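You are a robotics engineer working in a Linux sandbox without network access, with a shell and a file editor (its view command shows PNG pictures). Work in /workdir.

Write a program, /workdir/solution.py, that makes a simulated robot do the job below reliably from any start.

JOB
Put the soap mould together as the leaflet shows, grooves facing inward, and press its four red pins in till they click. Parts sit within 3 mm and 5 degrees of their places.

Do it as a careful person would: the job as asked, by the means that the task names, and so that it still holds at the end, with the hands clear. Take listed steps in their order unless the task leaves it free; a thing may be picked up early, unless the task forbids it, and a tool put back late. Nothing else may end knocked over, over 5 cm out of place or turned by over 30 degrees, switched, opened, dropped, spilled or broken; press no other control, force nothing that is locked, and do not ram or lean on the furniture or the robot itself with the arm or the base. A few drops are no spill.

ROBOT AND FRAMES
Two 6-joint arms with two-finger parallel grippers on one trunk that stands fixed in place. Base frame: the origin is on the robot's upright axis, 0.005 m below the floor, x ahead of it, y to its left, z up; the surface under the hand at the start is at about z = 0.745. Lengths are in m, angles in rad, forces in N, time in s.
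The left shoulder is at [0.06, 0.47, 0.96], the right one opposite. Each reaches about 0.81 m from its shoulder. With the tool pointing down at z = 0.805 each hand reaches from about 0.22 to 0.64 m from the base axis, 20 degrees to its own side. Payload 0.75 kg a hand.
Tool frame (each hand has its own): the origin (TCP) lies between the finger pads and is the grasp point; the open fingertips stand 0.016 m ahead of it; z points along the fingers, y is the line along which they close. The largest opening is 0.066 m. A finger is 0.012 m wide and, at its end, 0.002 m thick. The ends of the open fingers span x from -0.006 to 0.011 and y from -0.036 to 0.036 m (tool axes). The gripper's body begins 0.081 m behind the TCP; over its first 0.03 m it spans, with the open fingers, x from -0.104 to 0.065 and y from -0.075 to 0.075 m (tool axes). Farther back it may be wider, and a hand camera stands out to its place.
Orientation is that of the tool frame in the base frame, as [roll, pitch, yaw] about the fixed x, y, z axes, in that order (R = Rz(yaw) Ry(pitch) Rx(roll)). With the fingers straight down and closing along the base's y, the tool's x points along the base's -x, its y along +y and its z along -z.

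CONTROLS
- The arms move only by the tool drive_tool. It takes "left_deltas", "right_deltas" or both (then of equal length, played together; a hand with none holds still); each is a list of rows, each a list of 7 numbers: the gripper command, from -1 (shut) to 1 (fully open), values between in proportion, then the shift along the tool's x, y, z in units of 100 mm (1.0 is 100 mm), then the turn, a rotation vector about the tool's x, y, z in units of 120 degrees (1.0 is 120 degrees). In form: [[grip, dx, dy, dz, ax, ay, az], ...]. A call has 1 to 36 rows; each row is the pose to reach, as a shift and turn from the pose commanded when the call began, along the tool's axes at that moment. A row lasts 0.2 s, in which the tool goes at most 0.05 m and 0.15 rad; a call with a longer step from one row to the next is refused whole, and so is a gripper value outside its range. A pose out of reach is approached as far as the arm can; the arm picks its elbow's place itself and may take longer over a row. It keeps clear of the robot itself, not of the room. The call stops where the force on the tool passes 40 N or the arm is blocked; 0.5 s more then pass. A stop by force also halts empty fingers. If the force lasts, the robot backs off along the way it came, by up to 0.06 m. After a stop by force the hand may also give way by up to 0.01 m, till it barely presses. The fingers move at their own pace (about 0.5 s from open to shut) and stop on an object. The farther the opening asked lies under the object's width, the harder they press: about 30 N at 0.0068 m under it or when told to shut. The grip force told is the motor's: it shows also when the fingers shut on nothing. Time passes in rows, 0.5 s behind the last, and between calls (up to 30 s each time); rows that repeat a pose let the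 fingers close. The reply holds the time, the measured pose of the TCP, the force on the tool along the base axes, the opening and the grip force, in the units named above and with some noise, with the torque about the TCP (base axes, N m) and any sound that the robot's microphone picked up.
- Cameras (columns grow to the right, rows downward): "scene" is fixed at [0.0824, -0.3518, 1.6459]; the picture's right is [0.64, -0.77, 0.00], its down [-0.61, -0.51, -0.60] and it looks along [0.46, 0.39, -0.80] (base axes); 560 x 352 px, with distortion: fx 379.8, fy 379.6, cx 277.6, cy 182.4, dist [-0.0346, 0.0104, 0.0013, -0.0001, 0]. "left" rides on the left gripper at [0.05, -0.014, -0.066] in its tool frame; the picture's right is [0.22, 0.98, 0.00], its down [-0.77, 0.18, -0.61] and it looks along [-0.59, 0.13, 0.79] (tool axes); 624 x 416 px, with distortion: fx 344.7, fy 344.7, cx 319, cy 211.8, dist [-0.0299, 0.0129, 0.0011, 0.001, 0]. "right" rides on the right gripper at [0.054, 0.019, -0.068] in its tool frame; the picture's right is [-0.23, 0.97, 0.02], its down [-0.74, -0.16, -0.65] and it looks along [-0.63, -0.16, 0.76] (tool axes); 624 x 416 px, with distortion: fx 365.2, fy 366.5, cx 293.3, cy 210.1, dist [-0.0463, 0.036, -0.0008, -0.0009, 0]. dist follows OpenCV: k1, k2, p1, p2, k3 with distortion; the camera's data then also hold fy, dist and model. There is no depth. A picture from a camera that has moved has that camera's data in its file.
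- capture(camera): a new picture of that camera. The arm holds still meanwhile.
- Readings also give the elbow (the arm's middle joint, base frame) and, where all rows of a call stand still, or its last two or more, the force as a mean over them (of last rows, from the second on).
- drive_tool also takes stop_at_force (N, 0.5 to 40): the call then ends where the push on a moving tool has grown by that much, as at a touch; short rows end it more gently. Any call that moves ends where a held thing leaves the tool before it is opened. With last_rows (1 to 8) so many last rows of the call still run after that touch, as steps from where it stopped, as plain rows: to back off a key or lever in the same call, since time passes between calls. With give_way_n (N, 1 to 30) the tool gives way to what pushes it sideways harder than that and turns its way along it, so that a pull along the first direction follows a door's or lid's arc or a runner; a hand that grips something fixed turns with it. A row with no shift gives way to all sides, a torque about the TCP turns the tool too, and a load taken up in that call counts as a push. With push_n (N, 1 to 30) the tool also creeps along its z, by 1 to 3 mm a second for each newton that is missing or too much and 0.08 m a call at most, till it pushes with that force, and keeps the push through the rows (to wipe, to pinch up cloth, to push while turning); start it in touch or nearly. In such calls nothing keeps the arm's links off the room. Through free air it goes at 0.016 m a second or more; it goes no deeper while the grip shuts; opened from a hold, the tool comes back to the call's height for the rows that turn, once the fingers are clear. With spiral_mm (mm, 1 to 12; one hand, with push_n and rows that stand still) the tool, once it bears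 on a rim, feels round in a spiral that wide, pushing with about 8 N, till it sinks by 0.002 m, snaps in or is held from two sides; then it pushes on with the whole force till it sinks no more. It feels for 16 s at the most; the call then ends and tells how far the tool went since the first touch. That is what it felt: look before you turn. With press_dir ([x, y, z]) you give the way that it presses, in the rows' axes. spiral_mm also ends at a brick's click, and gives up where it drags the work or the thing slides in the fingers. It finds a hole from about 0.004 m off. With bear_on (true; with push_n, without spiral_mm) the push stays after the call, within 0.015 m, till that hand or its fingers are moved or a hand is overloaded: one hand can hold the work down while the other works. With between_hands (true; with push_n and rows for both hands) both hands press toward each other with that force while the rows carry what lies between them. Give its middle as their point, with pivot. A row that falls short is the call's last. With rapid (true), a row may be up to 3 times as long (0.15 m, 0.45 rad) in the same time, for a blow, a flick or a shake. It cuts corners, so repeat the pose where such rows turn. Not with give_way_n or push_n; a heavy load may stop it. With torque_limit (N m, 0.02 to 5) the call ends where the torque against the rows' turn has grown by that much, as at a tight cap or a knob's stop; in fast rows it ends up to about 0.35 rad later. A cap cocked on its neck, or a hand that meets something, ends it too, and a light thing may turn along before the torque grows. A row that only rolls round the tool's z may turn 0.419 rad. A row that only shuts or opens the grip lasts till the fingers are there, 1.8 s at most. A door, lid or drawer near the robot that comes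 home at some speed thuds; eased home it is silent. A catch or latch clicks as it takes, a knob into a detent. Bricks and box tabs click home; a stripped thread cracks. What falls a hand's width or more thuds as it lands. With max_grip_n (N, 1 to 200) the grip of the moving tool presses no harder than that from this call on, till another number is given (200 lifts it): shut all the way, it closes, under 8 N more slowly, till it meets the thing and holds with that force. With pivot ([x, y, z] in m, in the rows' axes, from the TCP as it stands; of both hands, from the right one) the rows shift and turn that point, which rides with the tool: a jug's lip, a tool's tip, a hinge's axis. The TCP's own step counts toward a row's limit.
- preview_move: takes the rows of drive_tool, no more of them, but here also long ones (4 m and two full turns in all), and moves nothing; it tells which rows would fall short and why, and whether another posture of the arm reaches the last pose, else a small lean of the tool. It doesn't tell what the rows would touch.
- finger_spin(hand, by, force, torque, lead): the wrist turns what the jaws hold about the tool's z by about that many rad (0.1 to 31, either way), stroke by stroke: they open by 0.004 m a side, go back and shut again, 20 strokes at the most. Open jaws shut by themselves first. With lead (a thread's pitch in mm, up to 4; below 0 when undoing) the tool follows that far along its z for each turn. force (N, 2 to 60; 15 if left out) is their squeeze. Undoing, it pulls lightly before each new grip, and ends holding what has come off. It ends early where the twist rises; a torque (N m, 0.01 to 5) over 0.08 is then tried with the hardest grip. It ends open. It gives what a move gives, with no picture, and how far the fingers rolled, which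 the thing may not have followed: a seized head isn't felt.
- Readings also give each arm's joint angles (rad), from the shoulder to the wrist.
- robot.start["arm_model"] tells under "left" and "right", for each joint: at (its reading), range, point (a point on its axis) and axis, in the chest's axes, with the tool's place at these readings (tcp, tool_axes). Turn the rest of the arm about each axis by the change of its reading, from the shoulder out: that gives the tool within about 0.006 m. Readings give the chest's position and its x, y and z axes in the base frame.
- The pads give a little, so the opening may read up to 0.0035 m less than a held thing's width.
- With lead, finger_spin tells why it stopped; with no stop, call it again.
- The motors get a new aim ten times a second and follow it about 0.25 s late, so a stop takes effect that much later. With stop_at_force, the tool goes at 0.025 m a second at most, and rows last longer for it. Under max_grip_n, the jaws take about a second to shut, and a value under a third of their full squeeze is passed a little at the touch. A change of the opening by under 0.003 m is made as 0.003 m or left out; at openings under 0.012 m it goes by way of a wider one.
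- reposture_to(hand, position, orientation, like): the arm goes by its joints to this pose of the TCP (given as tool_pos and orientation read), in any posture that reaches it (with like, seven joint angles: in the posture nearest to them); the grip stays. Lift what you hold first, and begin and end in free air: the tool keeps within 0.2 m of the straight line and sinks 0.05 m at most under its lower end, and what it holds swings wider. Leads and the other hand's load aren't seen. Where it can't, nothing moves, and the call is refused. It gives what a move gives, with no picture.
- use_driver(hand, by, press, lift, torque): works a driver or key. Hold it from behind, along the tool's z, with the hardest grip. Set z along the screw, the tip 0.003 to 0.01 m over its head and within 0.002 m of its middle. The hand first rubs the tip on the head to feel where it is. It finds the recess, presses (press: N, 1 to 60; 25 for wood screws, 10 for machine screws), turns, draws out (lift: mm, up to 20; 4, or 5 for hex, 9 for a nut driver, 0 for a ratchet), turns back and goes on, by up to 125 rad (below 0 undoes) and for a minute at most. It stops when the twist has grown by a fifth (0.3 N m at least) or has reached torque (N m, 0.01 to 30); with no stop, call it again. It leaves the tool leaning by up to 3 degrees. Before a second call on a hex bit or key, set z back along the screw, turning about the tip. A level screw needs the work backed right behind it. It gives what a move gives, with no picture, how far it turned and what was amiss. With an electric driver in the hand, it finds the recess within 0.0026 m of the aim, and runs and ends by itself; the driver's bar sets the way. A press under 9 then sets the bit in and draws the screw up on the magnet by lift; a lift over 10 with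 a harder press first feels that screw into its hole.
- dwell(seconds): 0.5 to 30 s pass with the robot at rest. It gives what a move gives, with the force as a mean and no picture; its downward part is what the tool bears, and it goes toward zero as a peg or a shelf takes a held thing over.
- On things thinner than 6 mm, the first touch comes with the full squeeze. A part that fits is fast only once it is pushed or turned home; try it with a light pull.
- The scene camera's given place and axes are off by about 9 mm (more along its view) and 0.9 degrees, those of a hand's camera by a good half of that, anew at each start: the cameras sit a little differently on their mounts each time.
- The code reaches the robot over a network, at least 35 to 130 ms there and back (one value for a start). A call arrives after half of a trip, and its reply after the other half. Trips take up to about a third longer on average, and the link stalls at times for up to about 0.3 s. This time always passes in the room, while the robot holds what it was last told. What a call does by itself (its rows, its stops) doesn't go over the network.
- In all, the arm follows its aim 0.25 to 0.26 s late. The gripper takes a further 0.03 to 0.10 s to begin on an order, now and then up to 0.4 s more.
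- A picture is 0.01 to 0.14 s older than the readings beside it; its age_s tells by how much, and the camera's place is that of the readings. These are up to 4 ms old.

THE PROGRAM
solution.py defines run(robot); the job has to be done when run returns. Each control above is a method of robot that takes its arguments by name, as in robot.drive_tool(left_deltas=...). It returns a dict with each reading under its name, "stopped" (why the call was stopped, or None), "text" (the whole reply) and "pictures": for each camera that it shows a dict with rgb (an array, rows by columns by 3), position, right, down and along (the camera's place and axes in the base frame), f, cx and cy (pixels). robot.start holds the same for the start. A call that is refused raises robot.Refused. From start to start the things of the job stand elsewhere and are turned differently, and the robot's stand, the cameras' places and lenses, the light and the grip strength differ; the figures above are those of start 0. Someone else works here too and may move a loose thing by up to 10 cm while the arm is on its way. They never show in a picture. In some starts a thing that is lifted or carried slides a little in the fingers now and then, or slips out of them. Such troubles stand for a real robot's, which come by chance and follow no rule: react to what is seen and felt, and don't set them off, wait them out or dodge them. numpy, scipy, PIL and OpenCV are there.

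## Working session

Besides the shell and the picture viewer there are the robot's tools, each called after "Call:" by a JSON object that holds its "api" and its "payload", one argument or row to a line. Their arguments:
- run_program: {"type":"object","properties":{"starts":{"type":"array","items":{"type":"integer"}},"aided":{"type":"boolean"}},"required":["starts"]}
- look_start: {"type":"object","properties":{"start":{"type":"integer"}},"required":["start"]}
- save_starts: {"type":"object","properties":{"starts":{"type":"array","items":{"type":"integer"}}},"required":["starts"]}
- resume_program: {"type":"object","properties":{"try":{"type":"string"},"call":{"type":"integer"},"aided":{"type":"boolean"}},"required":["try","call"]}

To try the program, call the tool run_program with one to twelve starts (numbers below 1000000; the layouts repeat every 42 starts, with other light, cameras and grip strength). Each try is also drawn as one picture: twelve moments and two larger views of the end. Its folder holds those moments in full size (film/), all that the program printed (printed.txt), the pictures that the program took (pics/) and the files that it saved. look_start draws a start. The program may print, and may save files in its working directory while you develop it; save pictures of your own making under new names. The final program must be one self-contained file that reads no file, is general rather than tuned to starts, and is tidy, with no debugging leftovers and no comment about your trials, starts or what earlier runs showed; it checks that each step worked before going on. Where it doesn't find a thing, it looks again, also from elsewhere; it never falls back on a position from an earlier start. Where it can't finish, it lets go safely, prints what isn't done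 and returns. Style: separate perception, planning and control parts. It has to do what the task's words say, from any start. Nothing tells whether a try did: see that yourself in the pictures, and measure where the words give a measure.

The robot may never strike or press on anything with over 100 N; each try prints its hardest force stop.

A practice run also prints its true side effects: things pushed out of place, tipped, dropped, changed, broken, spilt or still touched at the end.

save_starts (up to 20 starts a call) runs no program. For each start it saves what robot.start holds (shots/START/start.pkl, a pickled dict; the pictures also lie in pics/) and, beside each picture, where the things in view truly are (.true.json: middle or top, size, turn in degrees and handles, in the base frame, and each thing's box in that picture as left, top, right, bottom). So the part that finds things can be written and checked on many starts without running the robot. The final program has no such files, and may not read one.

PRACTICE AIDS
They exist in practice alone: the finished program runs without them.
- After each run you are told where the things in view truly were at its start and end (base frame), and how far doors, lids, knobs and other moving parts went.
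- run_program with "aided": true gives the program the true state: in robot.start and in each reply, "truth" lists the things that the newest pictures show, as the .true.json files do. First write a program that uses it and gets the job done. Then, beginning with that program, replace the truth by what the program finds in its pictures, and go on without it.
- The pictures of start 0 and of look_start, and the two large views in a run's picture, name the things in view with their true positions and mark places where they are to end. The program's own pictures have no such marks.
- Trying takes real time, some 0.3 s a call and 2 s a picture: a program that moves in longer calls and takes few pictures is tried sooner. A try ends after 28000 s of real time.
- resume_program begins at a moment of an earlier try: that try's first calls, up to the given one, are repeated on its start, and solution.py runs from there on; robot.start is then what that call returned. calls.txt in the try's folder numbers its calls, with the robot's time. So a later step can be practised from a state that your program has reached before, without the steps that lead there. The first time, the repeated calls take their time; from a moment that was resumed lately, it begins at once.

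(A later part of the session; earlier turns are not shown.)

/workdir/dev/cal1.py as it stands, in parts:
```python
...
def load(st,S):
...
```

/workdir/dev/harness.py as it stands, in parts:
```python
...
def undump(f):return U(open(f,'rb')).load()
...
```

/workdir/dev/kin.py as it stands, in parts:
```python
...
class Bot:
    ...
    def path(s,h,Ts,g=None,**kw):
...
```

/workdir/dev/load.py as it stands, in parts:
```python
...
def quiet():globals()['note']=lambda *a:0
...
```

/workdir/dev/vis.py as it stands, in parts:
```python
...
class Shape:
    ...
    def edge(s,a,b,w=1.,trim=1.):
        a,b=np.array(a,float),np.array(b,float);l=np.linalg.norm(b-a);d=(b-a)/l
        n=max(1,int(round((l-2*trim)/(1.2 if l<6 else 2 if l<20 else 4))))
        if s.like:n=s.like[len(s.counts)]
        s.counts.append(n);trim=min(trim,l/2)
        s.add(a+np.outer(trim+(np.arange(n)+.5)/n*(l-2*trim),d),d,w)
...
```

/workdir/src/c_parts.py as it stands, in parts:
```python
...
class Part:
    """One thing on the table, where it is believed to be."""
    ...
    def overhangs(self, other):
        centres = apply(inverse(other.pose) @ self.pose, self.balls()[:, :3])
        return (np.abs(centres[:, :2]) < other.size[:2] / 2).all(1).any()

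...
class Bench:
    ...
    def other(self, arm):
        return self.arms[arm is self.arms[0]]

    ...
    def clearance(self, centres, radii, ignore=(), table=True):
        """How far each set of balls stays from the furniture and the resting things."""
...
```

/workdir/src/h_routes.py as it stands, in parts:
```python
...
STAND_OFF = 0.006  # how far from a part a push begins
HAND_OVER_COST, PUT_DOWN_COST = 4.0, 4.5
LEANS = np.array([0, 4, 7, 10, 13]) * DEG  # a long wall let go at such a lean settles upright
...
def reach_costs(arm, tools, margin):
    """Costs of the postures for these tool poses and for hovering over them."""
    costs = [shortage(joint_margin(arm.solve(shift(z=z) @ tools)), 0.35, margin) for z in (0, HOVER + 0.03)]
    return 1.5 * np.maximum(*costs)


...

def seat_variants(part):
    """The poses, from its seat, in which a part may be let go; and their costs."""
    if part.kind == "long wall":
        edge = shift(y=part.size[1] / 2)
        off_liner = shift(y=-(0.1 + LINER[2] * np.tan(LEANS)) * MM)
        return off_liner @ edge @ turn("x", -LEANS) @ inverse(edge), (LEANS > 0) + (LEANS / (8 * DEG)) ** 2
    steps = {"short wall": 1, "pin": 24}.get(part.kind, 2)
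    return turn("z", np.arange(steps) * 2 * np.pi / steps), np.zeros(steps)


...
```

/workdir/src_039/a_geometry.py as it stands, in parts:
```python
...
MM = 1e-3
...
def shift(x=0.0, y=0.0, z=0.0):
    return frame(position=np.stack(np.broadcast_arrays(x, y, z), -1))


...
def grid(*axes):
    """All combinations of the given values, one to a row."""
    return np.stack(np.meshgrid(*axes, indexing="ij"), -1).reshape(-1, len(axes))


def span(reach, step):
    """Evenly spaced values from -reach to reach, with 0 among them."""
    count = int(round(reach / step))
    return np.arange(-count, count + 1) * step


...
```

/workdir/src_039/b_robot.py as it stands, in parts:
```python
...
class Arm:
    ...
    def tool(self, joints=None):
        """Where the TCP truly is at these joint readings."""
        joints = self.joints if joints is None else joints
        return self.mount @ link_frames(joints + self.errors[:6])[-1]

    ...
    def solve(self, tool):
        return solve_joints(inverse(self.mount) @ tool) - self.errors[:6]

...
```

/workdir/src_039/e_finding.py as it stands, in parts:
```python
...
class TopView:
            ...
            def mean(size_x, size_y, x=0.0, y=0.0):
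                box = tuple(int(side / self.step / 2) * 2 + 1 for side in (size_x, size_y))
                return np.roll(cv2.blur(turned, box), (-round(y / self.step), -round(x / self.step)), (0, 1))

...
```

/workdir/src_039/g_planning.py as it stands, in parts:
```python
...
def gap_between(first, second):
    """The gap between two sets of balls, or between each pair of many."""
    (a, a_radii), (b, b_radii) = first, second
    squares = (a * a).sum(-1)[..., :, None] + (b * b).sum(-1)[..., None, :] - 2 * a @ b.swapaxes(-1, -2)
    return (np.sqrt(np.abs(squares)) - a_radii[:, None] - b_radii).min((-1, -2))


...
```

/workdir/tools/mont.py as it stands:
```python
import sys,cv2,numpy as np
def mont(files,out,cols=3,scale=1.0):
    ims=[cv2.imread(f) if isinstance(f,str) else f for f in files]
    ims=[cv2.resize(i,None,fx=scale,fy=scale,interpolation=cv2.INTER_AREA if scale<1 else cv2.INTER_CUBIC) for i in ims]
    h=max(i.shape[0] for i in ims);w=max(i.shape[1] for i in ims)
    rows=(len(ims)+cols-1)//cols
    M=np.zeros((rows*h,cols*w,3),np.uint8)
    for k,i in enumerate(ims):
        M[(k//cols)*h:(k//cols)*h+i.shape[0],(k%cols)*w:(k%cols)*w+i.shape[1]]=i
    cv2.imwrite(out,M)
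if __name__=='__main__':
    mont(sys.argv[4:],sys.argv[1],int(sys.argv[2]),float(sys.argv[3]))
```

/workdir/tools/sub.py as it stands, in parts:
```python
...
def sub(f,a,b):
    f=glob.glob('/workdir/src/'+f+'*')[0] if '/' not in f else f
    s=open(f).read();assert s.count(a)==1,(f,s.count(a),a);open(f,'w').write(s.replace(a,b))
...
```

```bash
cd /workdir; cat src/i_driver.py; cat tmp/s5.py
```

```text
# ==================================================================================================
# Control: driving the soft arms. A joint moves only once its command leads it by more than its
# play. Pure shifts are carried out precisely; turns are not, and very small ones are left out.
# ==================================================================================================

ROW_SHIFT, ROW_TURN = 0.1, 120 * DEG  # the units of drive_tool
LEAST_TURN = 0.011
FREE_PACE, LOADED_PACE, SLOW_PACE = (0.042, 0.13), (0.036, 0.12), (0.012, 0.06)  # most in one row
CREEPING_PACE = 0.003, 0.02
JOINT_GRAIN = np.array([0.6, 0.8, 1.0, 1.2, 1.2, 1.2]) * 1e-3  # the least motion that shows
SAG = np.array([0, -10, 5, 2, -5, 0]) * 1e-3  # the lead that bears the arm's weight
PLAY = np.array([4.2, 27.5, 6.3, 2.3, 2.3, 3.0]) * 1e-3  # the shoulder's is per metre of reach
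STIFFNESS = np.array([90, 290, 200, 55, 75, 40])  # N m per rad
EASE = np.array([0.6, 0.85, 0.5, 0, 0, 0])  # the share of its play by which an idle joint may be led
DOUBT = 0.006  # how far the record of a joint's command may be out
DRAG_DOWN, WALL_WEIGHT = 2.3, 0.9  # N, as they show at the wrist


def read_joints(reading, side):
    """Joint angles that agree with the tool's reading and, where that is coarse, with their own."""
    tcp = frame(Rotation.from_euler("xyz", reading[f"{side}_orientation"]).as_matrix(),
                np.subtract(reading[f"{side}_tool_pos"], SHOULDER[side]))
    joints = solve_joints(tcp)
    misfit = np.copysign(np.delete(reading[f"{side}_joint angles"], 2), joints) - joints
    slopes = (solve_joints(nudge(tcp, 1e-6 * np.eye(6)[3:])) - joints) / 1e-6
    return joints + np.linalg.solve(slopes @ slopes.T + np.eye(3), slopes @ misfit) @ slopes


def play(joints):
    return PLAY * [1, length(link_frames(joints)[3][:2, 3]), 1, 1, 1, 1]


def gauge(pose, tolerances):
    """Turns twists into multiples of some tolerances along and about a pose's axes, in mm and mrad."""
    return np.kron(np.eye(2), pose[:3, :3].T) / np.array(tolerances)[:, None] / MM


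def within_reach(arm, tools):
    """Whether the arm can take these poses, at a pinch."""
    return joint_margin(arm.solve(tools)) > min(joint_margin(arm.joints) - 0.02, -0.08)


class Driver:
    """Turns joint paths into rows for drive_tool, and keeps the arms' models up to date."""

    def __init__(self, robot):
        self.robot, self.arms = robot, []
        for side in SIDES:
            tool = shift(*SHOULDER[side]) @ link_frames(read_joints(robot.start, side))[-1]
            picture = robot.capture(camera=side)["pictures"][side]
            self.arms.append(Arm(side, inverse(tool) @ camera_pose(picture), picture))
        self.push, self.clicks = {}, 0
        self.take_in(robot.start)
        self.command = {arm: arm.joints - SAG for arm in self.arms}
        self.jaws = {arm: FULL_OPENING for arm in self.arms}
        self.drift = {}  # by how much the record has been amended, for an arm that is hemmed in

    def take_in(self, reading):
        self.reading = {key: value for key, value in reading.items() if key != "pictures"}  #DBG
        self.clicks += any(sound in reading.get("text", "") for sound in ("snap", "click"))
        for arm in self.arms:
            arm.joints, arm.opening = read_joints(reading, arm.side), reading[f"{arm.side}_opening"]
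            wrist = apply(arm.tool(), [0, 0, -WRIST_TO_TCP])
            wrench = np.r_[reading[f"{arm.side}_ft_force"], reading[f"{arm.side}_wrist_torque"]]
            torque = -arm.jacobian(wrist)[:, 1] @ wrench
            self.push[arm] = torque / length(wrist[:2] - arm.mount[:2, 3]) - DRAG_DOWN
            if arm.load:
                arm.load.pose = arm.tool() @ arm.hold
                self.push[arm] += WALL_WEIGHT * ("wall" in arm.load.kind)

    def capture(self, arm=None):
        name = arm.side if arm else "scene"
        return View(self.robot.capture(camera=name)["pictures"][name], self.arms, arm)

    def send(self, arm, commands, **options):
        """Plays joint commands, one to a row; tells whether all of them ran."""
        start, stopped = arm.joints, False
        for first in range(0, len(commands), 36):
            origin = link_frames(self.command[arm] + SAG)[-1]
            poses = link_frames(np.array(commands[first:first + 36]) + SAG)[-1]
            rows = offset(inverse(origin) @ poses, np.eye(4))
            for row, previous in zip(rows, [np.zeros(6), *rows]):
                if length(row[3:] - previous[3:]) < LEAST_TURN:
                    row[3:] = previous[3:]
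            grip = np.full(len(rows), np.clip(2 * self.jaws[arm] / FULL_OPENING - 1, -1, 1))
            deltas = np.c_[grip, rows[:, :3] / ROW_SHIFT, rows[:, 3:] / ROW_TURN]
            try:
                reply = self.robot.drive_tool(**{f"{arm.side}_deltas": deltas.tolist()}, **options)
            except self.robot.Refused as refusal:
                raise Setback(f"the {arm.side} arm refused a move") from refusal
            self.take_in(reply)
            self.command[arm] = solve_joints(origin @ nudge(np.eye(4), rows[-1])) - SAG
            if stopped := bool(reply["stopped"]):
                break
        if stopped:
            self.command[arm] = arm.joints - SAG
        elif self.push[arm] < 1.5:
            self.reckon_command(arm, start, [*commands[:-1], self.command[arm]])
        for hand in self.arms:
            if hand.load and hand.opening < EMPTY_OPENING:
                raise Setback(f"the {hand.load.kind} slipped out of the {hand.side} hand")
        return not stopped

    def reckon_command(self, arm, start, commands):
        """Renews the record of the command from where the joints are and which way they came."""
        expected, width, motion = start, play(arm.joints), arm.joints - start
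        for command in commands:
            expected = np.clip(expected, command - width, command + width)
        unforeseen = (expected == start) & (np.abs(motion) > 2.5 * JOINT_GRAIN)
        lead = np.where(unforeseen, np.sign(motion) * width, commands[-1] - expected)
        amendment = arm.joints + lead - commands[-1]
        if arm in self.drift:
            amendment = np.clip(self.drift[arm] + amendment, -DOUBT, DOUBT) - self.drift[arm]
            self.drift[arm] += amendment
        self.command[arm] = commands[-1] + amendment

    def hem_in(self, arm, hemmed=True):
        """Notes whether the tool may be held back by what it touches, so that trims don't wind it up."""
        if hemmed:
            self.drift.setdefault(arm, np.zeros(6))
        else:
            self.drift.pop(arm, None)

    def rows(self, arm, commands, pace):
        """Thins a path of joint commands out to as few rows as the pace allows."""
        commands = joint_path([self.command[arm], *commands], 0.008)
        poses = link_frames(commands)[-1]
        steps = offset(poses[1:], poses[:-1])
        time = np.r_[0, np.cumsum((length(steps.reshape(-1, 2, 3)) / pace).max(1))]
        count = int(time[-1]) + 1
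        return [*commands[np.searchsorted(time, np.arange(1, count) * time[-1] / count)], commands[-1]]

    def transit(self, arm, way):
        self.hem_in(arm, False)
        rows = self.rows(arm, way[1:], LOADED_PACE if arm.load else FREE_PACE)
        if not self.send(arm, rows + rows[-1:]) or travel(arm.joints, way[-1]) > 0.25:
            raise Setback(f"the {arm.side} arm was stopped on its way")

    def glide(self, arm, goal, pace=SLOW_PACE, **options):
        """Takes up the joints' play, then moves the tool along a straight line."""
        twist = offset(goal, arm.tool())
        count = int(max(length(twist[:3]) / pace[0], length(twist[3:]) / pace[1])) + 1
        path = nudge(arm.tool(), np.linspace(0, twist, count + 1)[1:])
        if not within_reach(arm, path).all():
            raise Setback(f"the {arm.side} arm cannot reach that far")
        commands, reached = [self.command[arm]], arm.joints
        for joints in arm.solve(path):
            moving = np.abs(joints - reached) > JOINT_GRAIN
            lead = np.sign(joints - reached) * play(joints)
            for aim in (reached, joints) if len(commands) == 1 else (joints,):
                commands.append(np.where(moving, aim + lead, commands[-1]))
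            reached = np.where(moving, joints, reached)
        return self.send(arm, joint_path(commands, 0.14)[1:], **options)

    def best_shift(self, arm, slopes, wanted, guess):
        """The pure shift of the command that does most of what is wanted, and what it leaves undone."""
        joints_per_shift = np.linalg.inv(arm.jacobian(arm.tool()[:3, 3]))[:, :3]
        widths = np.outer((0.8, 1.15), play(arm.joints))[:, None]
        slack = np.clip(self.command[arm] - arm.joints, -play(arm.joints), play(arm.joints))
        present = self.command[arm] - arm.joints + slack * (widths / play(arm.joints) - 1)
        for reach, step in ((0.008, 0.0008), (0.0012, 0.0002)):
            shifts = guess + grid(*[span(reach, step)] * 3)
            leads = present + shifts @ joints_per_shift.T
            left = wanted - (leads - np.clip(leads, -widths, widths)) @ slopes.T
            shrug = np.maximum(widths - leads, 0)[0, :, 1]  # the shoulder is best kept ready to sink
            best = np.argmin((left ** 2).sum(2).mean(0) + length(shifts) / 0.04 + shrug / 0.012)
            guess = shifts[best]
        return guess, left[:, best].mean(0)

    def best_command(self, arm, slopes, wanted):
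        """The command that does what is wanted with the fewest joints, reversed as little as may be."""
        present, width, options = self.command[arm] - arm.joints, play(arm.joints), []
        for used in grid(*[(0, 1)] * 6):
            columns = slopes * used
            change = np.linalg.solve(columns.T @ columns + np.eye(6) / 0.1 ** 2, columns.T @ wanted)
            scatter = 0.3 * JOINT_GRAIN ** 2 + (0.08 * (np.sign(change) * width - present)) ** 2
            cost = np.sum((columns @ change - wanted) ** 2) + (columns ** 2 @ scatter).sum()
            options.append((cost, change))
        change = min(options, key=lambda option: option[0])[1]
        at_ease = np.clip(present, -EASE * width, EASE * width)
        return arm.joints + np.where(change != 0, change + np.sign(change) * width, at_ease)

    def trim(self, arm, point, twist, weights):
        """Makes up a small twist about a point that rides with the tool, if it can by a pure shift."""
        slopes, wanted = weights @ arm.jacobian(point), weights @ twist
        step, left = self.best_shift(arm, slopes, wanted, twist[:3])
        if np.abs(left).max() < 0.9:
            note("   shift", step / MM, left)  #DBG
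            return self.shift_by(arm, step)
        command = self.best_command(arm, slopes, wanted)
        poses = link_frames(np.array([self.command[arm], command]))[-1]
        rows = self.rows(arm, [command], FREE_PACE)
        if length(offset(*poses)[3:]) < 1.5 * LEAST_TURN:  # so go by a detour within the shoulder's play
            detour = 1.5 * np.copysign(play(arm.joints), arm.joints - command) * np.eye(6)[1]
            rows = [command + detour, command]
        note("   turn", (command - self.command[arm]) * 1e3, len(rows))  #DBG
        return self.send(arm, rows)

    def inch(self, arm, point, way, weights):
        """Moves a point that rides with the tool a short way, by a pure shift."""
        step, _ = self.best_shift(arm, weights @ arm.jacobian(point), weights[:, :3] @ way, way)
        note("   shift", step / MM, _)  #DBG
        return self.shift_by(arm, step)

    def shift_by(self, arm, step):
        steps = np.linspace(0, step, int(length(step) / 0.005) + 2)[1:]
        pose = link_frames(self.command[arm] + SAG)[-1]
        return self.send(arm, solve_joints(shift(*steps.T) @ pose) - SAG)

    def settle(self, arm, riding, goal, tolerances, tries):
        """Trims a frame that rides with the tool to a goal; tells whether it came near enough."""
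        weights = gauge(goal, tolerances)
        for attempt in range(tries + 1):
            pose, patience = arm.tool() @ riding, 1 + 0.5 * attempt / tries
            twist = offset(goal, pose)
            note("  settle", gauge(goal, np.ones(6)) @ twist, self.push[arm])  #DBG
            if np.abs(weights @ twist).max() < patience:
                return True
            if attempt < tries:
                self.trim(arm, pose[:3, 3], twist, weights / patience)
        return False

    def press(self, arm, point, aim, force):
        """Shifts a point that rides with the tool to an aim, where it is to bear down with a force."""
        slopes = arm.jacobian(point)[:3]
        bend = -force * slopes[2] / STIFFNESS
        lead = bend + np.clip(bend / 0.004, -1, 1) * play(arm.joints)
        return self.shift_by(arm, aim - point + slopes @ (arm.joints + lead - self.command[arm]))

    def drag(self, arm, goal):
        """Commands a pose, however far the tool trails it."""
        return self.send(arm, self.rows(arm, [arm.solve(goal)], CREEPING_PACE))

    def set_jaws(self, arm, opening, rows=2):
        self.jaws[arm] = opening
        self.send(arm, [self.command[arm]] * rows)
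exec(open('/workdir/dev/load.py').read())
for d,c,side in (('036_start25',548,'right'),('039_start150',582,'left'),('042_start216',548,'left'),('043_start235',508,'right'),('043_start235',550,'left'),('043_start254',348,'right'),('043_start254',599,'left')):
    j=undump(f'runs/{d}/ck_{c:04d}_setback.pkl');B=j.bench;arm=B.arms[SIDES.index(side)]
    R={k:(n,kw,r) for k,n,kw,r in records('runs/'+d)}
    print(d,c,'table',round(B.table,3))
    for k in (c-2,c-1,c):
        if R[k][0]=='capture':continue
        j.driver.take_in(R[k][2]);p=arm.load
        print('  ',k,R[k][2]['time'],len(R[k][1][side+'_deltas']),'pin',p.middle.round(3),'axis',p.pose[:3,2].round(2),'toolz',arm.tool()[:3,2].round(2),'inset',round(B.inset(p.middle),3),'over',[(q.kind,round(q.distance(np.r_[p.middle[:2],B.table+.01][None])[0],3)) for q in B.resting if q.kind in('block','base')])
```

```bash
cd /workdir; export OPENBLAS_NUM_THREADS=1; python tmp/s5.py 2>&1 | cut -c1-220; cat dev/load.py; cat tools/sub.py
```

```text
036_start25 548 table 0.735
   546 768.9 1 pin [ 0.33 -0.39  0.74] axis [-0.88 -0.44  0.2 ] toolz [-0.11 -0.04 -0.99] inset 0.094 over [('base', np.float64(0.165)), ('block', np.float64(0.176))]
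   547 770.4 4 pin [ 0.33 -0.39  0.74] axis [-0.88 -0.43  0.19] toolz [-0.11 -0.04 -0.99] inset 0.097 over [('base', np.float64(0.167)), ('block', np.float64(0.18))]
   548 772.7 7 pin [ 0.33 -0.39  0.79] axis [-0.88 -0.44  0.19] toolz [-0.11 -0.04 -0.99] inset 0.097 over [('base', np.float64(0.166)), ('block', np.float64(0.178))]
039_start150 582 table 0.739
   580 955.0 4 pin [0.37 0.19 0.75] axis [-0.97  0.2   0.11] toolz [ 0.6  -0.04 -0.8 ] inset 0.045 over [('base', np.float64(0.06)), ('block', np.float64(0.048))]
   581 957.2 7 pin [0.37 0.2  0.81] axis [-0.97  0.2   0.11] toolz [ 0.6  -0.04 -0.8 ] inset 0.044 over [('base', np.float64(0.061)), ('block', np.float64(0.05))]
   582 960.7 23 pin [0.41 0.2  0.84] axis [-0.97 -0.15  0.18] toolz [ 0.56 -0.02 -0.83] inset 0.086 over [('base', np.float64(0.019)), ('block', np.float64(0.061))]
042_start216 548 table 0.732
   546 782.8 1 pin [0.26 0.1  0.74] axis [-0.75  0.65  0.11] toolz [-0.21  0.18 -0.96] inset 0.042 over [('base', np.float64(0.071)), ('block', np.float64(0.071))]
   547 784.4 4 pin [0.26 0.1  0.74] axis [-0.75  0.65  0.11] toolz [-0.21  0.18 -0.96] inset 0.042 over [('base', np.float64(0.071)), ('block', np.float64(0.071))]
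   548 786.5 7 pin [0.26 0.1  0.79] axis [-0.75  0.65  0.12] toolz [-0.21  0.19 -0.96] inset 0.042 over [('base', np.float64(0.071)), ('block', np.float64(0.072))]
043_start235 508 table 0.735
   506 750.3 1 pin [0.36 0.07 0.74] axis [ 0.53 -0.84  0.12] toolz [-0.04  0.45 -0.89] inset 0.048 over [('base', np.float64(0.064)), ('block', np.float64(0.115))]
   507 751.8 4 pin [0.36 0.07 0.74] axis [ 0.53 -0.84  0.11] toolz [-0.04  0.45 -0.89] inset 0.048 over [('base', np.float64(0.064)), ('block', np.float64(0.115))]
   508 754.3 7 pin [0.36 0.07 0.81] axis [ 0.54 -0.84  0.11] toolz [-0.05  0.45 -0.89] inset 0.045 over [('base', np.float64(0.067)), ('block', np.float64(0.113))]
043_start235 550 table 0.735
   548 827.9 4 pin [ 0.34 -0.    0.74] axis [ 0.03 -0.99  0.11] toolz [ 0.01 -0.29 -0.96] inset 0.034 over [('base', np.float64(0.076)), ('block', np.float64(0.037))]
   549 829.9 7 pin [ 0.33 -0.    0.81] axis [ 0.02 -0.99  0.11] toolz [ 0.01 -0.29 -0.96] inset 0.033 over [('base', np.float64(0.077)), ('block', np.float64(0.04))]
   550 834.9 8 pin [ 0.38 -0.07  0.91] axis [ 0.37 -0.78  0.5 ] toolz [-0.28 -0.75 -0.6 ] inset 0.09 over [('base', np.float64(0.02)), ('block', np.float64(0.006))]
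043_start254 348 table 0.746
   346 516.1 1 pin [ 0.38 -0.15  0.75] axis [-0.88  0.46  0.12] toolz [ 0.51 -0.27 -0.81] inset 0.083 over [('base', np.float64(0.064)), ('block', np.float64(0.119))]
   347 518.0 4 pin [ 0.38 -0.15  0.75] axis [-0.88  0.46  0.11] toolz [ 0.51 -0.27 -0.81] inset 0.083 over [('base', np.float64(0.066)), ('block', np.float64(0.12))]
   348 520.5 7 pin [ 0.39 -0.15  0.82] axis [-0.88  0.46  0.11] toolz [ 0.51 -0.28 -0.81] inset 0.083 over [('base', np.float64(0.067)), ('block', np.float64(0.121))]
043_start254 599 table 0.746
   597 872.9 4 pin [0.39 0.24 0.75] axis [-0.97 -0.21  0.12] toolz [ 0.5   0.01 -0.86] inset 0.183 over [('base', np.float64(0.022)), ('block', np.float64(0.124))]
   598 874.9 7 pin [0.39 0.24 0.82] axis [-0.97 -0.21  0.11] toolz [ 0.51  0.02 -0.86] inset 0.183 over [('base', np.float64(0.024)), ('block', np.float64(0.126))]
   599 877.6 26 pin [0.41 0.22 0.86] axis [-0.99  0.14  0.04] toolz [ 0.58  0.09 -0.81] inset 0.192 over [('base', np.float64(-0.003)), ('block', np.float64(0.115))]
import sys,pickle,glob,time,os;sys.path[:0]=['/workdir/dev','/workdir/tools']
from mont import mont
for _f in sorted(glob.glob('/workdir/src/[a-z]_*.py')):exec(compile(open(_f).read(),_f,'exec'))
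np.set_printoptions(linewidth=200,suppress=True,precision=2)
import harness
from harness import note,draw,checkpoint,keep,undump,dump,records
harness.G=globals()
NAMES={'long mould wall':'long wall','short mould wall':'short wall','long divider':'long divider','short divider':'short divider','locking pin':'pin','pin block':'block','divider holder':'holder','mould base':'base','soap mould leaflet':'leaflet'}
SHAPES["guard"]=Shape().add_solid((1000,200,260),"white")
def truth_of(d,upto=1e9):
    T={}
    for c,n,kw,r in records(d):
        if c>upto:break
        for t in r.get('truth') or []:
            if not any(k[0]==t['name'] and length(np.subtract(k[1],t['centre']))<.004 for k in T):T[(t['name'],tuple(t['centre']))]=t
    return list(T.values())
def true_parts(d,base):
    T=truth_of(d);b=[t for t in T if t['name']=='mould base'][0]
    f=lambda t:shift(*t['centre'][:2],t['foot_top_z'][0])@turn('z',t['yaw']*DEG)
    M=base.pose@inverse(f(b));out=[]
    for t in T:
        p=Part(NAMES[t['name']],M@f(t),base.scale);p.t=t;p.c=apply(M,t['centre']);out.append(p)
    return out
def surveys():
    for f in sorted(glob.glob('/workdir/runs/0*_*/ck_*survey.pkl')):
        j=undump(f)
        if len(j.cal)>10:yield os.path.dirname(f),j
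class Friction:pass
Part.checked=False
def plan_pic(j,views,area=None,step=0.001,parts=None):
    b=j.bench;area=WORKSPACE if area is None else area
    top=TopView(b.table+0.015,step,area);im=np.uint8(top.blend(views,lambda v:v.rgb.astype(np.float32)))[:,:,::-1].copy()
    for p in parts or b.parts:
        for box in (p.shape.boxes if p.kind=='pin' else [(p.shape.low,p.shape.high)]):
            c=apply(p.pose,grid(*zip(*box))*p.scale)[:,:2]
            cv2.polylines(im,[cv2.convexHull(np.int32((c-area[0])/step))],True,(255,0,255))
    return np.ascontiguousarray(im.swapaxes(0,1)[::-1,::-1])
Bench.setbacks=0;Bench.dice=np.random.default_rng(0)
def quiet():globals()['note']=lambda *a:0
Bench.fence=np.array([0.2,-0.98,0]),0.62
Arm.failures=0
Bench.homes={}
Part.pushes=0
Arm.tint=0
Part.askew=False
Arm.lookout=np.zeros(3)
import glob
def sub(f,a,b):
    f=glob.glob('/workdir/src/'+f+'*')[0] if '/' not in f else f
    s=open(f).read();assert s.count(a)==1,(f,s.count(a),a);open(f,'w').write(s.replace(a,b))
def between(f,a,b,new):
    f=glob.glob('/workdir/src/'+f+'*')[0] if '/' not in f else f
    s=open(f).read();i=s.index(a);j=s.index(b,i+1) if b else len(s);open(f,'w').write(s[:i]+new+s[j:])
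```

```bash
cd /workdir; sed -n 190,377p src/c_parts.py
```

```text
class Part:
    """One thing on the table, where it is believed to be."""

    def __init__(self, kind, pose, scale, seat=None, askew=False):
        self.kind, self.pose, self.scale = kind, pose, scale
        self.askew = askew  # whether it may be leaning on something
        self.seat = seat  # its index in SEATS once it is in the mould
        self.checked = False  # whether it has been seen to sit there properly
        self.quality = 1.0  # of the fit by which it was found
        self.pushes = 0  # that it has had to make it drop home

    @property
    def shape(self):
        return SHAPES[self.kind]

    @property
    def size(self):
        return (self.shape.high - self.shape.low) * self.scale

    @property
    def middle(self):
        return apply(self.pose, [0, 0, self.size[2] / 2])

    @property
    def top(self):
        return apply(self.pose, [0, 0, self.size[2]])

    @property
    def corners(self):
        return apply(self.pose, grid(*zip(self.shape.low, self.shape.high)) * self.scale)

    @property
    def marks(self):
        """The points, in its own frame, by which its place is judged: the leading ones, then its top."""
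        x, _, z = self.size
        ends = [[0, 0, 0]] if self.kind == "pin" else [[-x / 2, 0, 0], [x / 2, 0, 0]]
        return np.array(ends + [[0, 0, z]])

    def balls(self):
        """Balls (x, y, z, radius) that roughly fill the part, in its own frame."""
        x, y, z = self.size
        if self.kind == "pin":
            shaft = [[0, 0, h, PIN_RADIUS] for h in range(3, 52, 8)]
            head = [0, 0, HEAD_MIDDLE, HEAD_RADIUS]
            return np.array(shaft + [head]) * MM * self.scale
        radius = min(y, z) / 2
        rows = [np.linspace(radius, side - radius, int((side - 2 * radius) / 0.014 + 1.9))
                for side in (x, y, z)]
        return grid(*rows, [radius]) - [x / 2, y / 2, 0, 0]

    def gap_to(self, other):
        balls = self.balls()
        return (other.distance(apply(self.pose, balls[:, :3])) - balls[:, 3]).min()

    def overhangs(self, other):
        centres = apply(inverse(other.pose) @ self.pose, self.balls()[:, :3])
        return (np.abs(centres[:, :2]) < other.size[:2] / 2).all(1).any()

    def distance(self, points):
        """Signed distance of points from the part, leaving out its notches and grooves."""
        local = apply(inverse(self.pose), points) / self.scale
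        shape = self.shape
        boxes = shape.boxes if len(shape.boxes) <= 2 else [(shape.low, shape.high)]
        return np.minimum.reduce([box_distance(local, *box) for box in boxes]) * self.scale


class Bench:
    """The robot's arms, the table and the things on it."""

    def __init__(self, arms, table):
        self.arms, self.table = arms, table
        self.base, self.parts = None, []
        self.homes = {}  # the base and the block as they stood before they were moved
        self.outline = np.empty((0, 2))  # of the table's top
        self.fence = np.array([0.2, -0.98, 0]), 0.62  # a wary guess at the room's wall, till it is seen
        self.setbacks, self.dice = 0, np.random.default_rng(0)

    def other(self, arm):
        return self.arms[arm is self.arms[0]]

    @property
    def mould(self):
        return [self.base] + [part for part in self.parts if part.seat is not None]

    @property
    def resting(self):
        return [part for part in self.parts if all(part is not arm.load for arm in self.arms)]

    @property
    def loose(self):
        return [part for part in self.resting if part.seat is None and part.kind not in ("base", "leaflet")]

    @property
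    def strays(self):
        """The loose parts that lie on the base, in the way."""
        return [part for part in self.loose if part.kind in SEATS and part.overhangs(self.base)]

    @property
    def open_seats(self):
        taken = [(part.kind, part.seat) for part in self.parts if part.checked]
        return [(kind, k) for kind in SEATS for k in range(len(SEATS[kind])) if (kind, k) not in taken]

    @property
    def due_seats(self):
        """The open seats whose turn it is."""
        return [seat for seat in self.open_seats if seat[0] == self.open_seats[0][0]]

    def whim(self, count):
        """Random costs, growing with the setbacks in a row, so that a plan that failed isn't repeated."""
        return self.setbacks * self.dice.random(count)

    def inset(self, point):
        """How far a point lies inside the table's outline."""
        return cv2.pointPolygonTest(self.outline, (float(point[0]), float(point[1])), True)

    def insets(self, part, poses):
        """How far a part would lie inside the table's outline in each of some poses."""
        return np.array([min(map(self.inset, marks)) for marks in apply(poses, part.marks)])

    def seat_pose(self, kind, index):
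        local = SEATS[kind][index]
        return self.base.pose @ frame(local[:3, :3], local[:3, 3] * self.base.scale)

    def misses(self, part):
        """How far a seated part's marks are off their places, along the seat's axes."""
        return apply(inverse(self.seat_pose(part.kind, part.seat)) @ part.pose, part.marks) - part.marks

    def sits(self, part):
        """Whether a seated part is near enough its place; all but bare long walls are held in it if down."""
        bare = part.kind == "long wall" and self.is_free(part)
        limits = (5, 5, 2.4) if not bare else (2.2, 3.6, 2.4) if part.checked else (1.6, 2.6, 2.4)
        misses = self.misses(part) / MM
        return (np.c_[np.abs(misses[:, :2]), misses[:, 2]] < limits).all()

    def covers(self, kind):
        """The seated parts that lock those of a kind in, or out."""
        return [part for part in self.mould[1:] if any(mate == kind for _, mate in GATES[part.kind])]

    def is_free(self, part):
        """Whether a seated part could be taken out again."""
        return not self.covers(part.kind) and part.kind != "pin"

    def judge(self, part):
        """Counts a part that has been measured in its seat as done, as yet to be pushed, or as loose."""
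        note("PLACED", part.kind, part.seat, self.sits(part), self.misses(part) / MM)  #DBG
        if part.kind == "pin":
            *aside, height = self.misses(part)[0] / MM
            stays = length(aside) < 5
            part.checked = stays and height < (2.5 if part.checked else 1.0)
        else:
            part.checked = self.sits(part) or not self.is_free(part)
            lodged = (np.abs(self.misses(part)) < np.array([14, 16, LAP + 7]) * MM).all()
            stays = part.checked or lodged and part.kind == "short wall"
        part.seat = part.seat if stays else None

    def crossings(self, kind, index, gate):
        """Where a seat meets the parts at one of its gates: the points as they should be and as they are."""
        seat, (height, mate_kind), pairs = self.seat_pose(kind, index), gate, []
        if mate_kind == "base":
            reach = np.abs(SEATS[kind][index][:3, 0]) @ LINER / 2
            return np.array([apply(seat, grid((-reach, reach), [0], [height]) * MM * self.base.scale)] * 2)
        for mate in self.mould[1:]:
            home = self.seat_pose(mate.kind, mate.seat)
            along, across, up = apply(inverse(home) @ seat, [0, 0, height * MM * mate.scale])
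            if mate.kind == mate_kind and (kind != "pin" or abs(across) < 0.01):
                pairs.append([apply(pose, [along, 0, up]) for pose in (home, mate.pose)])
        return np.swapaxes(pairs, 0, 1)

    def berth(self, kind, index, gate):
        """A seat's pose, moved with the parts that it meets at one of its gates."""
        points = self.crossings(kind, index, gate)[..., :2]
        (proper, actual), lines = points.mean(1), (points[:, -1] - points[:, 0]) @ [1, 1j]
        motion = shift(*actual) @ turn("z", np.angle(lines[1] * lines[0].conj())) @ shift(*-proper)
        return motion @ self.seat_pose(kind, index)

    def clearance(self, centres, radii, ignore=(), table=True):
        """How far each set of balls stays from the furniture and the resting things."""
        gaps = np.minimum(centres[..., 2] - self.table if table else 1.0, box_distance(centres, *PLATFORM))
        gaps = np.minimum(gaps, self.fence[1] - centres @ self.fence[0])
        for part in self.resting:
            if part not in ignore:
                low, high = part.corners.min(0) - 0.08, part.corners.max(0) + 0.08
                near = (centres[..., 2] < high[2]) & (centres[..., 0] > low[0])
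                near &= (centres[..., 1] > low[1]) & (centres[..., 1] < high[1])
                gaps[near] = np.minimum(gaps[near], part.distance(centres[near]))
        return (gaps - radii).min(-1)
```

```bash
cd /workdir; export OPENBLAS_NUM_THREADS=1; cat tmp/s4.py; timeout 300 python tmp/s4.py 2>&1 | cut -c1-220 | tail -30; sed -n 1,60p src/c_parts.py
```

```text
exec(open('/workdir/dev/load.py').read())
import re
for f in sorted(glob.glob('runs/0[234]*/notes.txt')):
    d=os.path.dirname(f)
    ev=[(int(l.split()[0]),re.search(r'the (.*) slipped out of the (\w+)',l).groups()) for l in open(f) if 'slipped out' in l and 'pin' in l]
    if not ev or not os.path.exists(d+'/rec.pkl'):continue
    R={c:(n,kw,r) for c,n,kw,r in records(d)}
    for c,(kind,side) in ev:
        pins=lambda c:[t['centre'] for t in R[c][2].get('truth') or [] if t['name']=='locking pin']
        before=pins(c-1);after=[p for p in pins(c+2) if all(length(np.subtract(p,q))>.004 for q in before)] if c+2 in R else []
        r=R[c][2]
        print(d[5:],c,side,'from',R[c-1][2].get(side+'_tool_pos'),'stop',r[side+'_tool_pos'],'rows',len(R[c][1][side+'_deltas']),str(r['stopped'])[:17],'->',after, 'thud' in r['text'])
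036_start25 548 right from [0.3471, -0.3882, 0.7517] stop [0.3468, -0.3865, 0.8068] rows 7 stopped in row 6  -> [] False
039_start150 582 left from [0.3301, 0.1885, 0.8279] stop [0.3759, 0.1811, 0.8623] rows 23 stopped in row 5  -> [[0.202, 0.188, 0.008]] True
042_start216 548 left from [0.2376, 0.1087, 0.755] stop [0.2377, 0.1101, 0.8015] rows 7 stopped in row 6  -> [[0.248, 0.093, 0.74]] False
043_start235 508 right from [0.3853, 0.0502, 0.7576] stop [0.3818, 0.0484, 0.8267] rows 7 stopped in row 7  -> [[0.399, 0.072, 0.743]] False
043_start235 550 left from [0.3344, 0.0036, 0.8215] stop [0.3769, -0.0578, 0.9043] rows 8 stopped in row 8  -> [[0.611, -0.014, 0.778], [0.186, -0.073, 0.055]] True
043_start254 348 right from [0.3545, -0.1451, 0.7681] stop [0.354, -0.1464, 0.8359] rows 7 stopped in row 7  -> [[0.386, -0.15, 0.755], [0.421, -0.19, 0.755]] False
043_start254 599 left from [0.3577, 0.2488, 0.8356] stop [0.3715, 0.2335, 0.8682] rows 26 stopped in row 5  -> [[0.355, 0.231, 0.755]] False
# ==================================================================================================
# Models: the kit. Measures are in mm; all of them scale together by a factor that is measured.
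# A flat part has x along it, z up and its origin under its middle; a wall's grooves face +y.
# A pin has its origin at its point and z toward its head.
# ==================================================================================================

BOARD, LINER = (287.4, 222.3, 16.75), (212.0, 148.6, 3.9)
CORNER_X, CORNER_Y = 114.0, 82.3  # the pins' holes
WALL_THICKNESS, WALL_HEIGHT = 15.3, 41.8
NOTCH_WIDTH, NOTCH_DEPTH = 17.15, 21.5
NOTCH_PLAY, LINER_PLAY = 0.9, 0.35  # from its place, how far a wall may shift in a notch or to the liner
GROOVE_WIDTH, GROOVE_DEPTH = 4.4, 3.83
LONG_GROOVES, SHORT_GROOVES = (-64.5, -21.5, 21.5, 64.5), (-25.4, 25.4)
DIVIDER_THICKNESS, DIVIDER_HEIGHT, SLOT_WIDTH, SLOT_DEPTH = 3.0, 36.9, 3.6, 19.3
PIN_LENGTH, PIN_RADIUS, HEAD_LENGTH, HEAD_RADIUS = 70.0, 3.55, 18.3, 9.55
RIM, LAP, SHAFT = BOARD[2] + WALL_HEIGHT, WALL_HEIGHT - NOTCH_DEPTH, PIN_LENGTH - HEAD_LENGTH
HEAD_MIDDLE = SHAFT + HEAD_LENGTH / 2
PIN_SLOPE = (HEAD_RADIUS - PIN_RADIUS) / SHAFT  # of a pin that lies flat
PIN_RIMS = ((1.8, 0.0, "steel", -90, -20),  # radius, z, material, how the faces below and above it slope
            (9.2, 52.0, "red", -90, 0), (9.55, 67.0, "red", 0, 45), (6.6, 70.0, "red", 45, 90))
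BLOCK, HOLDER = (172.3, 34.3, 32.0), (176.3, 95.6, 18.6)
HOLDER_FLOOR = 8.8
LEAFLET, LEAFLET_LEAN = (460.0, 30.0, 350.0), 33 * DEG  # generous: it is only to be kept clear of

# The colours by which edges are told; the block is darker, but shows against its own shadow.
COLOURS = {"mat": (95, 140, 105), "wall": (230, 170, 105), "board": (185, 128, 90),
           "white": (235, 235, 232), "blue": (95, 160, 215), "red": (220, 50, 60),
           "steel": (190, 185, 180), "block": (235, 175, 135), "holder": (80, 60, 52),
           "hole": (45, 30, 20)}
MATERIAL = {name: index for index, name in enumerate(COLOURS)}
UNPAINTED = -1


def edge_samples(points, tangents, weight, paint=UNPAINTED):
    """Rows of point, tangent, weight, and the material that is known to lie on the left."""
    rows = np.empty((len(points), 8))
    rows[:, :3], rows[:, 3:6], rows[:, 6], rows[:, 7] = points * MM, tangents, weight, paint
    return rows


def circle(count):
    """Radial and tangential unit vectors round the z axis."""
    spokes = turn("z", np.arange(count) * 2 * np.pi / count)
    return spokes[:, :3, 0], spokes[:, :3, 1]


class Shape:
    """A rigid shape: boxes that fill it, and sample points on its edges."""
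    softness = 0.0  # how blurred its edges look

    def __init__(self):
        self.boxes = np.empty((0, 2, 3))
        self.materials = np.empty(0, int)
        self.samples = np.empty((0, 8))

    @property
    def material(self):
        return list(COLOURS)[self.materials[0]]

    def outline(self, eye):
```

```bash
cd /workdir; cat src/a_geometry.py | sed -n 20,118p; sed -n 60,135p src/b_robot.py
```

```text
SIDES = ("left", "right")


class Setback(Exception):
    """A step did not work out; the caller may look again and retry."""


# ==================================================================================================
# Geometry: poses are 4 x 4 matrices; a twist is a shift and a rotation vector along the base axes
# ==================================================================================================

def frame(rotation=np.eye(3), position=(0, 0, 0)):
    rotation, position = np.asarray(rotation), np.asarray(position)
    pose = np.zeros(np.broadcast_shapes(rotation.shape[:-2], position.shape[:-1]) + (4, 4))
    pose[..., :3, :3], pose[..., :3, 3], pose[..., 3, 3] = rotation, position, 1
    return pose


def shift(x=0.0, y=0.0, z=0.0):
    return frame(position=np.stack(np.broadcast_arrays(x, y, z), -1))


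def turn(axis, angle):
    i, j = {"x": (1, 2), "y": (2, 0), "z": (0, 1)}[axis]
    pose = np.zeros(np.shape(angle) + (4, 4)) + np.eye(4)
    pose[..., i, i] = pose[..., j, j] = np.cos(angle)
    pose[..., j, i], pose[..., i, j] = np.sin(angle), -np.sin(angle)
    return pose


def inverse(pose):
    back = np.swapaxes(pose[..., :3, :3], -1, -2)
    return frame(back, -(back @ pose[..., :3, 3:])[..., 0])


def apply(pose, points):
    """Points (n x 3, or a single one) carried by a pose or by each of a stack of poses."""
    points = np.asarray(points, float)
    if points.ndim == 1:
        return pose[..., :3, :3] @ points + pose[..., :3, 3]
    return points @ np.swapaxes(pose[..., :3, :3], -1, -2) + pose[..., None, :3, 3]


def nudge(pose, twist):
    """The pose shifted, and turned about its own origin, by a twist."""
    twist = np.asarray(twist, float)
    spin = Rotation.from_rotvec(twist[..., 3:]).as_matrix()
    return frame(spin @ pose[..., :3, :3], pose[..., :3, 3] + twist[..., :3])


def offset(pose, origin):
    """The twist that nudges origin to pose."""
    spin = Rotation.from_matrix(pose[..., :3, :3] @ np.swapaxes(origin[..., :3, :3], -1, -2))
    return np.concatenate([pose[..., :3, 3] - origin[..., :3, 3], spin.as_rotvec()], -1)


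def length(vectors):
    return np.linalg.norm(vectors, axis=-1)


def unit(vectors):
    return vectors / (length(vectors)[..., None] + 1e-12)


def grid(*axes):
    """All combinations of the given values, one to a row."""
    return np.stack(np.meshgrid(*axes, indexing="ij"), -1).reshape(-1, len(axes))


def span(reach, step):
    """Evenly spaced values from -reach to reach, with 0 among them."""
    count = int(round(reach / step))
    return np.arange(-count, count + 1) * step


def yaw_of(pose):
    return np.arctan2(pose[..., 1, 0], pose[..., 0, 0])


def batches(count, size):
    """Slices by which to work through long arrays in little memory."""
    return [slice(start, start + size) for start in range(0, count, size)]


def box_distance(points, low, high):
    """Signed distance of points from an axis-aligned box."""
    beyond = np.maximum(low - points, points - high)
    x, y, z = beyond[..., 0], beyond[..., 1], beyond[..., 2]
    outside = np.sqrt(np.maximum(x, 0) ** 2 + np.maximum(y, 0) ** 2 + np.maximum(z, 0) ** 2)
    return outside + np.minimum(np.maximum(np.maximum(x, y), z), 0)


def box_entry(origin, rays, low, high):
    """How far rays go till they enter an axis-aligned box (inf if never), and the same per axis."""
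    a, b = (low - origin) / rays, (high - origin) / rays
    near, far = np.minimum(a, b), np.maximum(a, b)
    enter = np.maximum(np.maximum(near[..., 0], near[..., 1]), near[..., 2])
    leave = np.minimum(np.minimum(far[..., 0], far[..., 1]), far[..., 2])
    return np.where((enter < leave) & (leave > 0), enter, np.inf), near
def finger_points(opening, heights):
    """Points on the edges of the two fingers (2 x n x 3) at these heights along the tool's z."""
    half, inner, outer = (np.interp(-heights, -FINGER[:, 0], FINGER[:, k]) for k in (1, 2, 3))
    points = np.concatenate([np.c_[x, y + opening / 2, heights]
                             for x in (-half, half) for y in (inner, outer)])
    return np.array([points, points * [1, -1, 1]])


class Arm:
    """What is known of one arm: its calibration and its present posture."""

    def __init__(self, side, eye, picture):
        self.side, self.nominal_eye = side, eye
        self.picture = picture  # any one from its camera, for the lens's data
        self.tint = 0.0  # how much redder than usual the mat looks in that camera
        self.joints = np.zeros(6)
        self.opening = FULL_OPENING
        self.load, self.hold = None, np.eye(4)  # the part in the hand, and its pose from the TCP
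        self.failures = 0  # setbacks with the present grasp
        self.lookout = np.zeros(3)  # from where its camera last watched the other hand
        self.set_errors(np.zeros(len(ERROR_SPREAD)))

    @property
    def rest(self):
        """The posture out of the way, turned a little inward."""
        return REST - [0.15 * np.sign(SHOULDER[self.side][1]), 0, 0, 0, 0, 0]

    def set_errors(self, errors):
        self.errors = errors
        self.mount = nudge(shift(*SHOULDER[self.side]), np.r_[errors[6:11], 0])
        self.eye = nudge(self.nominal_eye, errors[11:])

    def tool(self, joints=None):
        """Where the TCP truly is at these joint readings."""
        joints = self.joints if joints is None else joints
        return self.mount @ link_frames(joints + self.errors[:6])[-1]

    def reported(self, joints):
        """Where the robot itself takes the TCP to be."""
        return shift(*SHOULDER[self.side]) @ link_frames(joints)[-1]

    def camera(self, joints=None):
        return self.tool(joints) @ self.eye

    def solve(self, tool):
        return solve_joints(inverse(self.mount) @ tool) - self.errors[:6]

    def jacobian(self, point):
        """The twist (6 x 6, about a point) that each joint gives in the present posture."""
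        links = self.mount @ np.array(link_frames(self.joints + self.errors[:6])[:6])
        axes = links[range(6), :3, [2, 1, 1, 2, 1, 2]]
        return np.c_[np.cross(axes, point - links[:, :3, 3]), axes].T

    def hand_balls(self, opening):
        """Balls (x, y, z, radius) round the hand, in the tool's frame; the fingers' come first."""
        fingers = FINGER_BALLS + [0, opening / 2, 0, 0]
        camera = np.r_[apply(self.eye, [0, 0, -0.012]), 0.016]
        return np.vstack([fingers, fingers * [1, -1, 1, 1], camera, HAND_BALLS])

    def clears(self, part, grasps):
        """For which grasps, given in the part's frame, the hand's body stays off the part."""
        body = self.hand_balls(0)[2 * len(FINGER_BALLS):]
        return (part.distance(apply(part.pose @ grasps, body[:, :3])) - body[:, 3]).min(1) > 0.004

    def balls(self, joints=None, opening=None, loaded=False):
        """Centres and radii of coarse balls round the whole arm, in one posture or in many."""
        joints = self.joints if joints is None else joints
        hand = self.hand_balls(self.opening if opening is None else opening)
        if loaded and self.load:
            load = self.load.balls()
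            hand = np.r_[hand, np.c_[apply(self.hold, load[:, :3]), load[:, 3]]]
        links = link_frames(joints + self.errors[:6])
        forearm = np.outer(np.linspace(0, 0.85 * FOREARM, 7), [0, 0, 1])
        centres = np.concatenate([apply(self.mount @ links[-1], hand[:, :3]),
                                  apply(self.mount @ links[2], forearm)], -2)
        return centres, np.r_[hand[:, 3], [0.045] * len(forearm)]
```

```bash
cd /workdir; export OPENBLAS_NUM_THREADS=1; rm -rf src_043; cp -r src src_043; cat > tmp/e.py <<'EOF'
exec(open('tools/sub.py').read())
sub('h_','''def seat_variants(part):''','''def plan_inward(bench, arm):
    """The pose to which a hand takes its load, level, so as to have it well inside the table's edge."""
    x, y = grid(span(0.14, 0.02), span(0.14, 0.02)).T[:, None] * np.c_[0:1:9j]
    tools = shift(x, y) @ arm.tool()
    balls = arm.balls(arm.solve(tools), loaded=True)
    gaps = np.minimum(bench.clearance(*balls, table=False), gap_between(balls, bench.other(arm).balls()) / 3)
    free = ((gaps > min(gaps[0, 0], 0.012) - 0.001) & np.isfinite(reach_costs(arm, tools, 0.1))).all(0)
    insets = np.minimum(bench.insets(arm.load, tools[-1] @ arm.hold), SAFE_INSET)
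    return tools[-1, np.argmax(free * insets - 0.2 * np.hypot(x[-1], y[-1]))]


def seat_variants(part):''')
sub('h_','''HAND_OVER_COST, PUT_DOWN_COST =''','''SAFE_INSET = 0.15  # how far inside the table's edge a pin is safe from rolling off
HAND_OVER_COST, PUT_DOWN_COST =''')
EOF
python tmp/e.py; cat > tmp/s6.py <<'EOF'
exec(open('/workdir/dev/load.py').read())
import re
quiet()
out=[]
for d in sorted(glob.glob('runs/04[23]_*')):
    L=[l for l in open(d+'/notes.txt') if 'ROUTE' in l and 'pin' in l]
    acts=[(int(l.split()[0]),l) for l in L]
    cks=sorted((int(os.path.basename(f).split('_')[1]),f) for f in glob.glob(d+'/ck_*step*.pkl'))
    row=[]
    for c,l in acts:
        if 'pick' not in l: continue
        f=next((f for k,f in cks if k>c),None)
        if not f: continue
        j=undump(f);B=j.bench;arm=next((a for a in B.arms if a.load),None)
        if not arm: continue
        arm.joints=arm.solve(shift(z=-.04)@arm.tool());t=time.time()
        g=plan_inward(B,arm)
        a,b=B.insets(arm.load,np.array([arm.tool(),g])@arm.hold)
        p=Part('pin',g@arm.hold,1)
        row.append('%3.0f>%3.0f%s'%(a/MM,b/MM,'B' if p.overhangs(B.base) else ' '));out.append((a,b))
    print(d[5:],*row,'handovers',sum('hand over' in l for c,l in acts),'putdown',sum('put down' in l for c,l in acts),round(time.time()-t,2))
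print(np.mean(out,0))
EOF
python tmp/s6.py
```

```text
042_start210 121>143   29>151   86> 86  161>161   81> 81  172>172  handovers 0 putdown 2 0.04
042_start211  36>121   27>155   92>129  138>158  handovers 0 putdown 0 0.04
042_start213  23>157   61>116B  84>163   19> 19  handovers 0 putdown 0 0.05
042_start214  80>140   65>147   10> 33   12>156  handovers 0 putdown 0 0.05
042_start216   8> 84   33>151    8>101    5>131  138>158  handovers 0 putdown 1 0.04
042_start217 106>126   49>150   36> 36   26>123  103>163  handovers 0 putdown 1 0.03
042_start219   2>139    3> 84   12> 12   70>153  handovers 1 putdown 0 0.04
042_start220  58>157    7>152  233>233   61>153  238>238   46> 59  233>233  handovers 0 putdown 3 0.04
042_start222 174>174  212>212   42> 99  232>232   39>156  231>231    2> 92  242>242  handovers 0 putdown 4 0.08
042_start223  54>154   47> 89   -3>134   14> 14  handovers 2 putdown 0 0.04
042_start225  38>149  125>149   17> 86   16>147  228>228  handovers 0 putdown 1 0.04
042_start226  50> 73B  11>106   50> 93   16> 78  174>174  handovers 0 putdown 1 0.04
043_start228  57> 79    0> 78   13> 53    9>  9  handovers 0 putdown 0 0.04
043_start229  -6>130  137>157   61>100   31>153  118>155  handovers 0 putdown 1 0.04
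043_start231 117>117   12>119   46> 46   80> 80  178>178  handovers 0 putdown 1 0.04
043_start232  64>152   25>139   69>111   16> 31  112>151  handovers 2 putdown 1 0.04
043_start233  38>150  -10> 58   74> 94   46> 94  handovers 0 putdown 0 0.05
043_start235  80>127   26>142   70>162   53>160  handovers 3 putdown 0 0.04
043_start237  35> 35   55>151   13> 88  330>330  135>151  handovers 0 putdown 1 0.04
043_start239   7> 63    7> 40    7> 80  233>233   22> 67  237>237  handovers 0 putdown 2 0.04
043_start254  63>135   11> 84   82>116  147>147  123>147  handovers 0 putdown 0 0.04
043_start257  25> 50   34>150   57> 82   27> 27  handovers 0 putdown 0 0.05
043_start260  83>143   23> 68   68>155  149>149  handovers 1 putdown 0 0.05
043_start263  33> 94   27> 88   71> 91   64> 64  handovers 0 putdown 0 0.04
[0.07 0.13]
```

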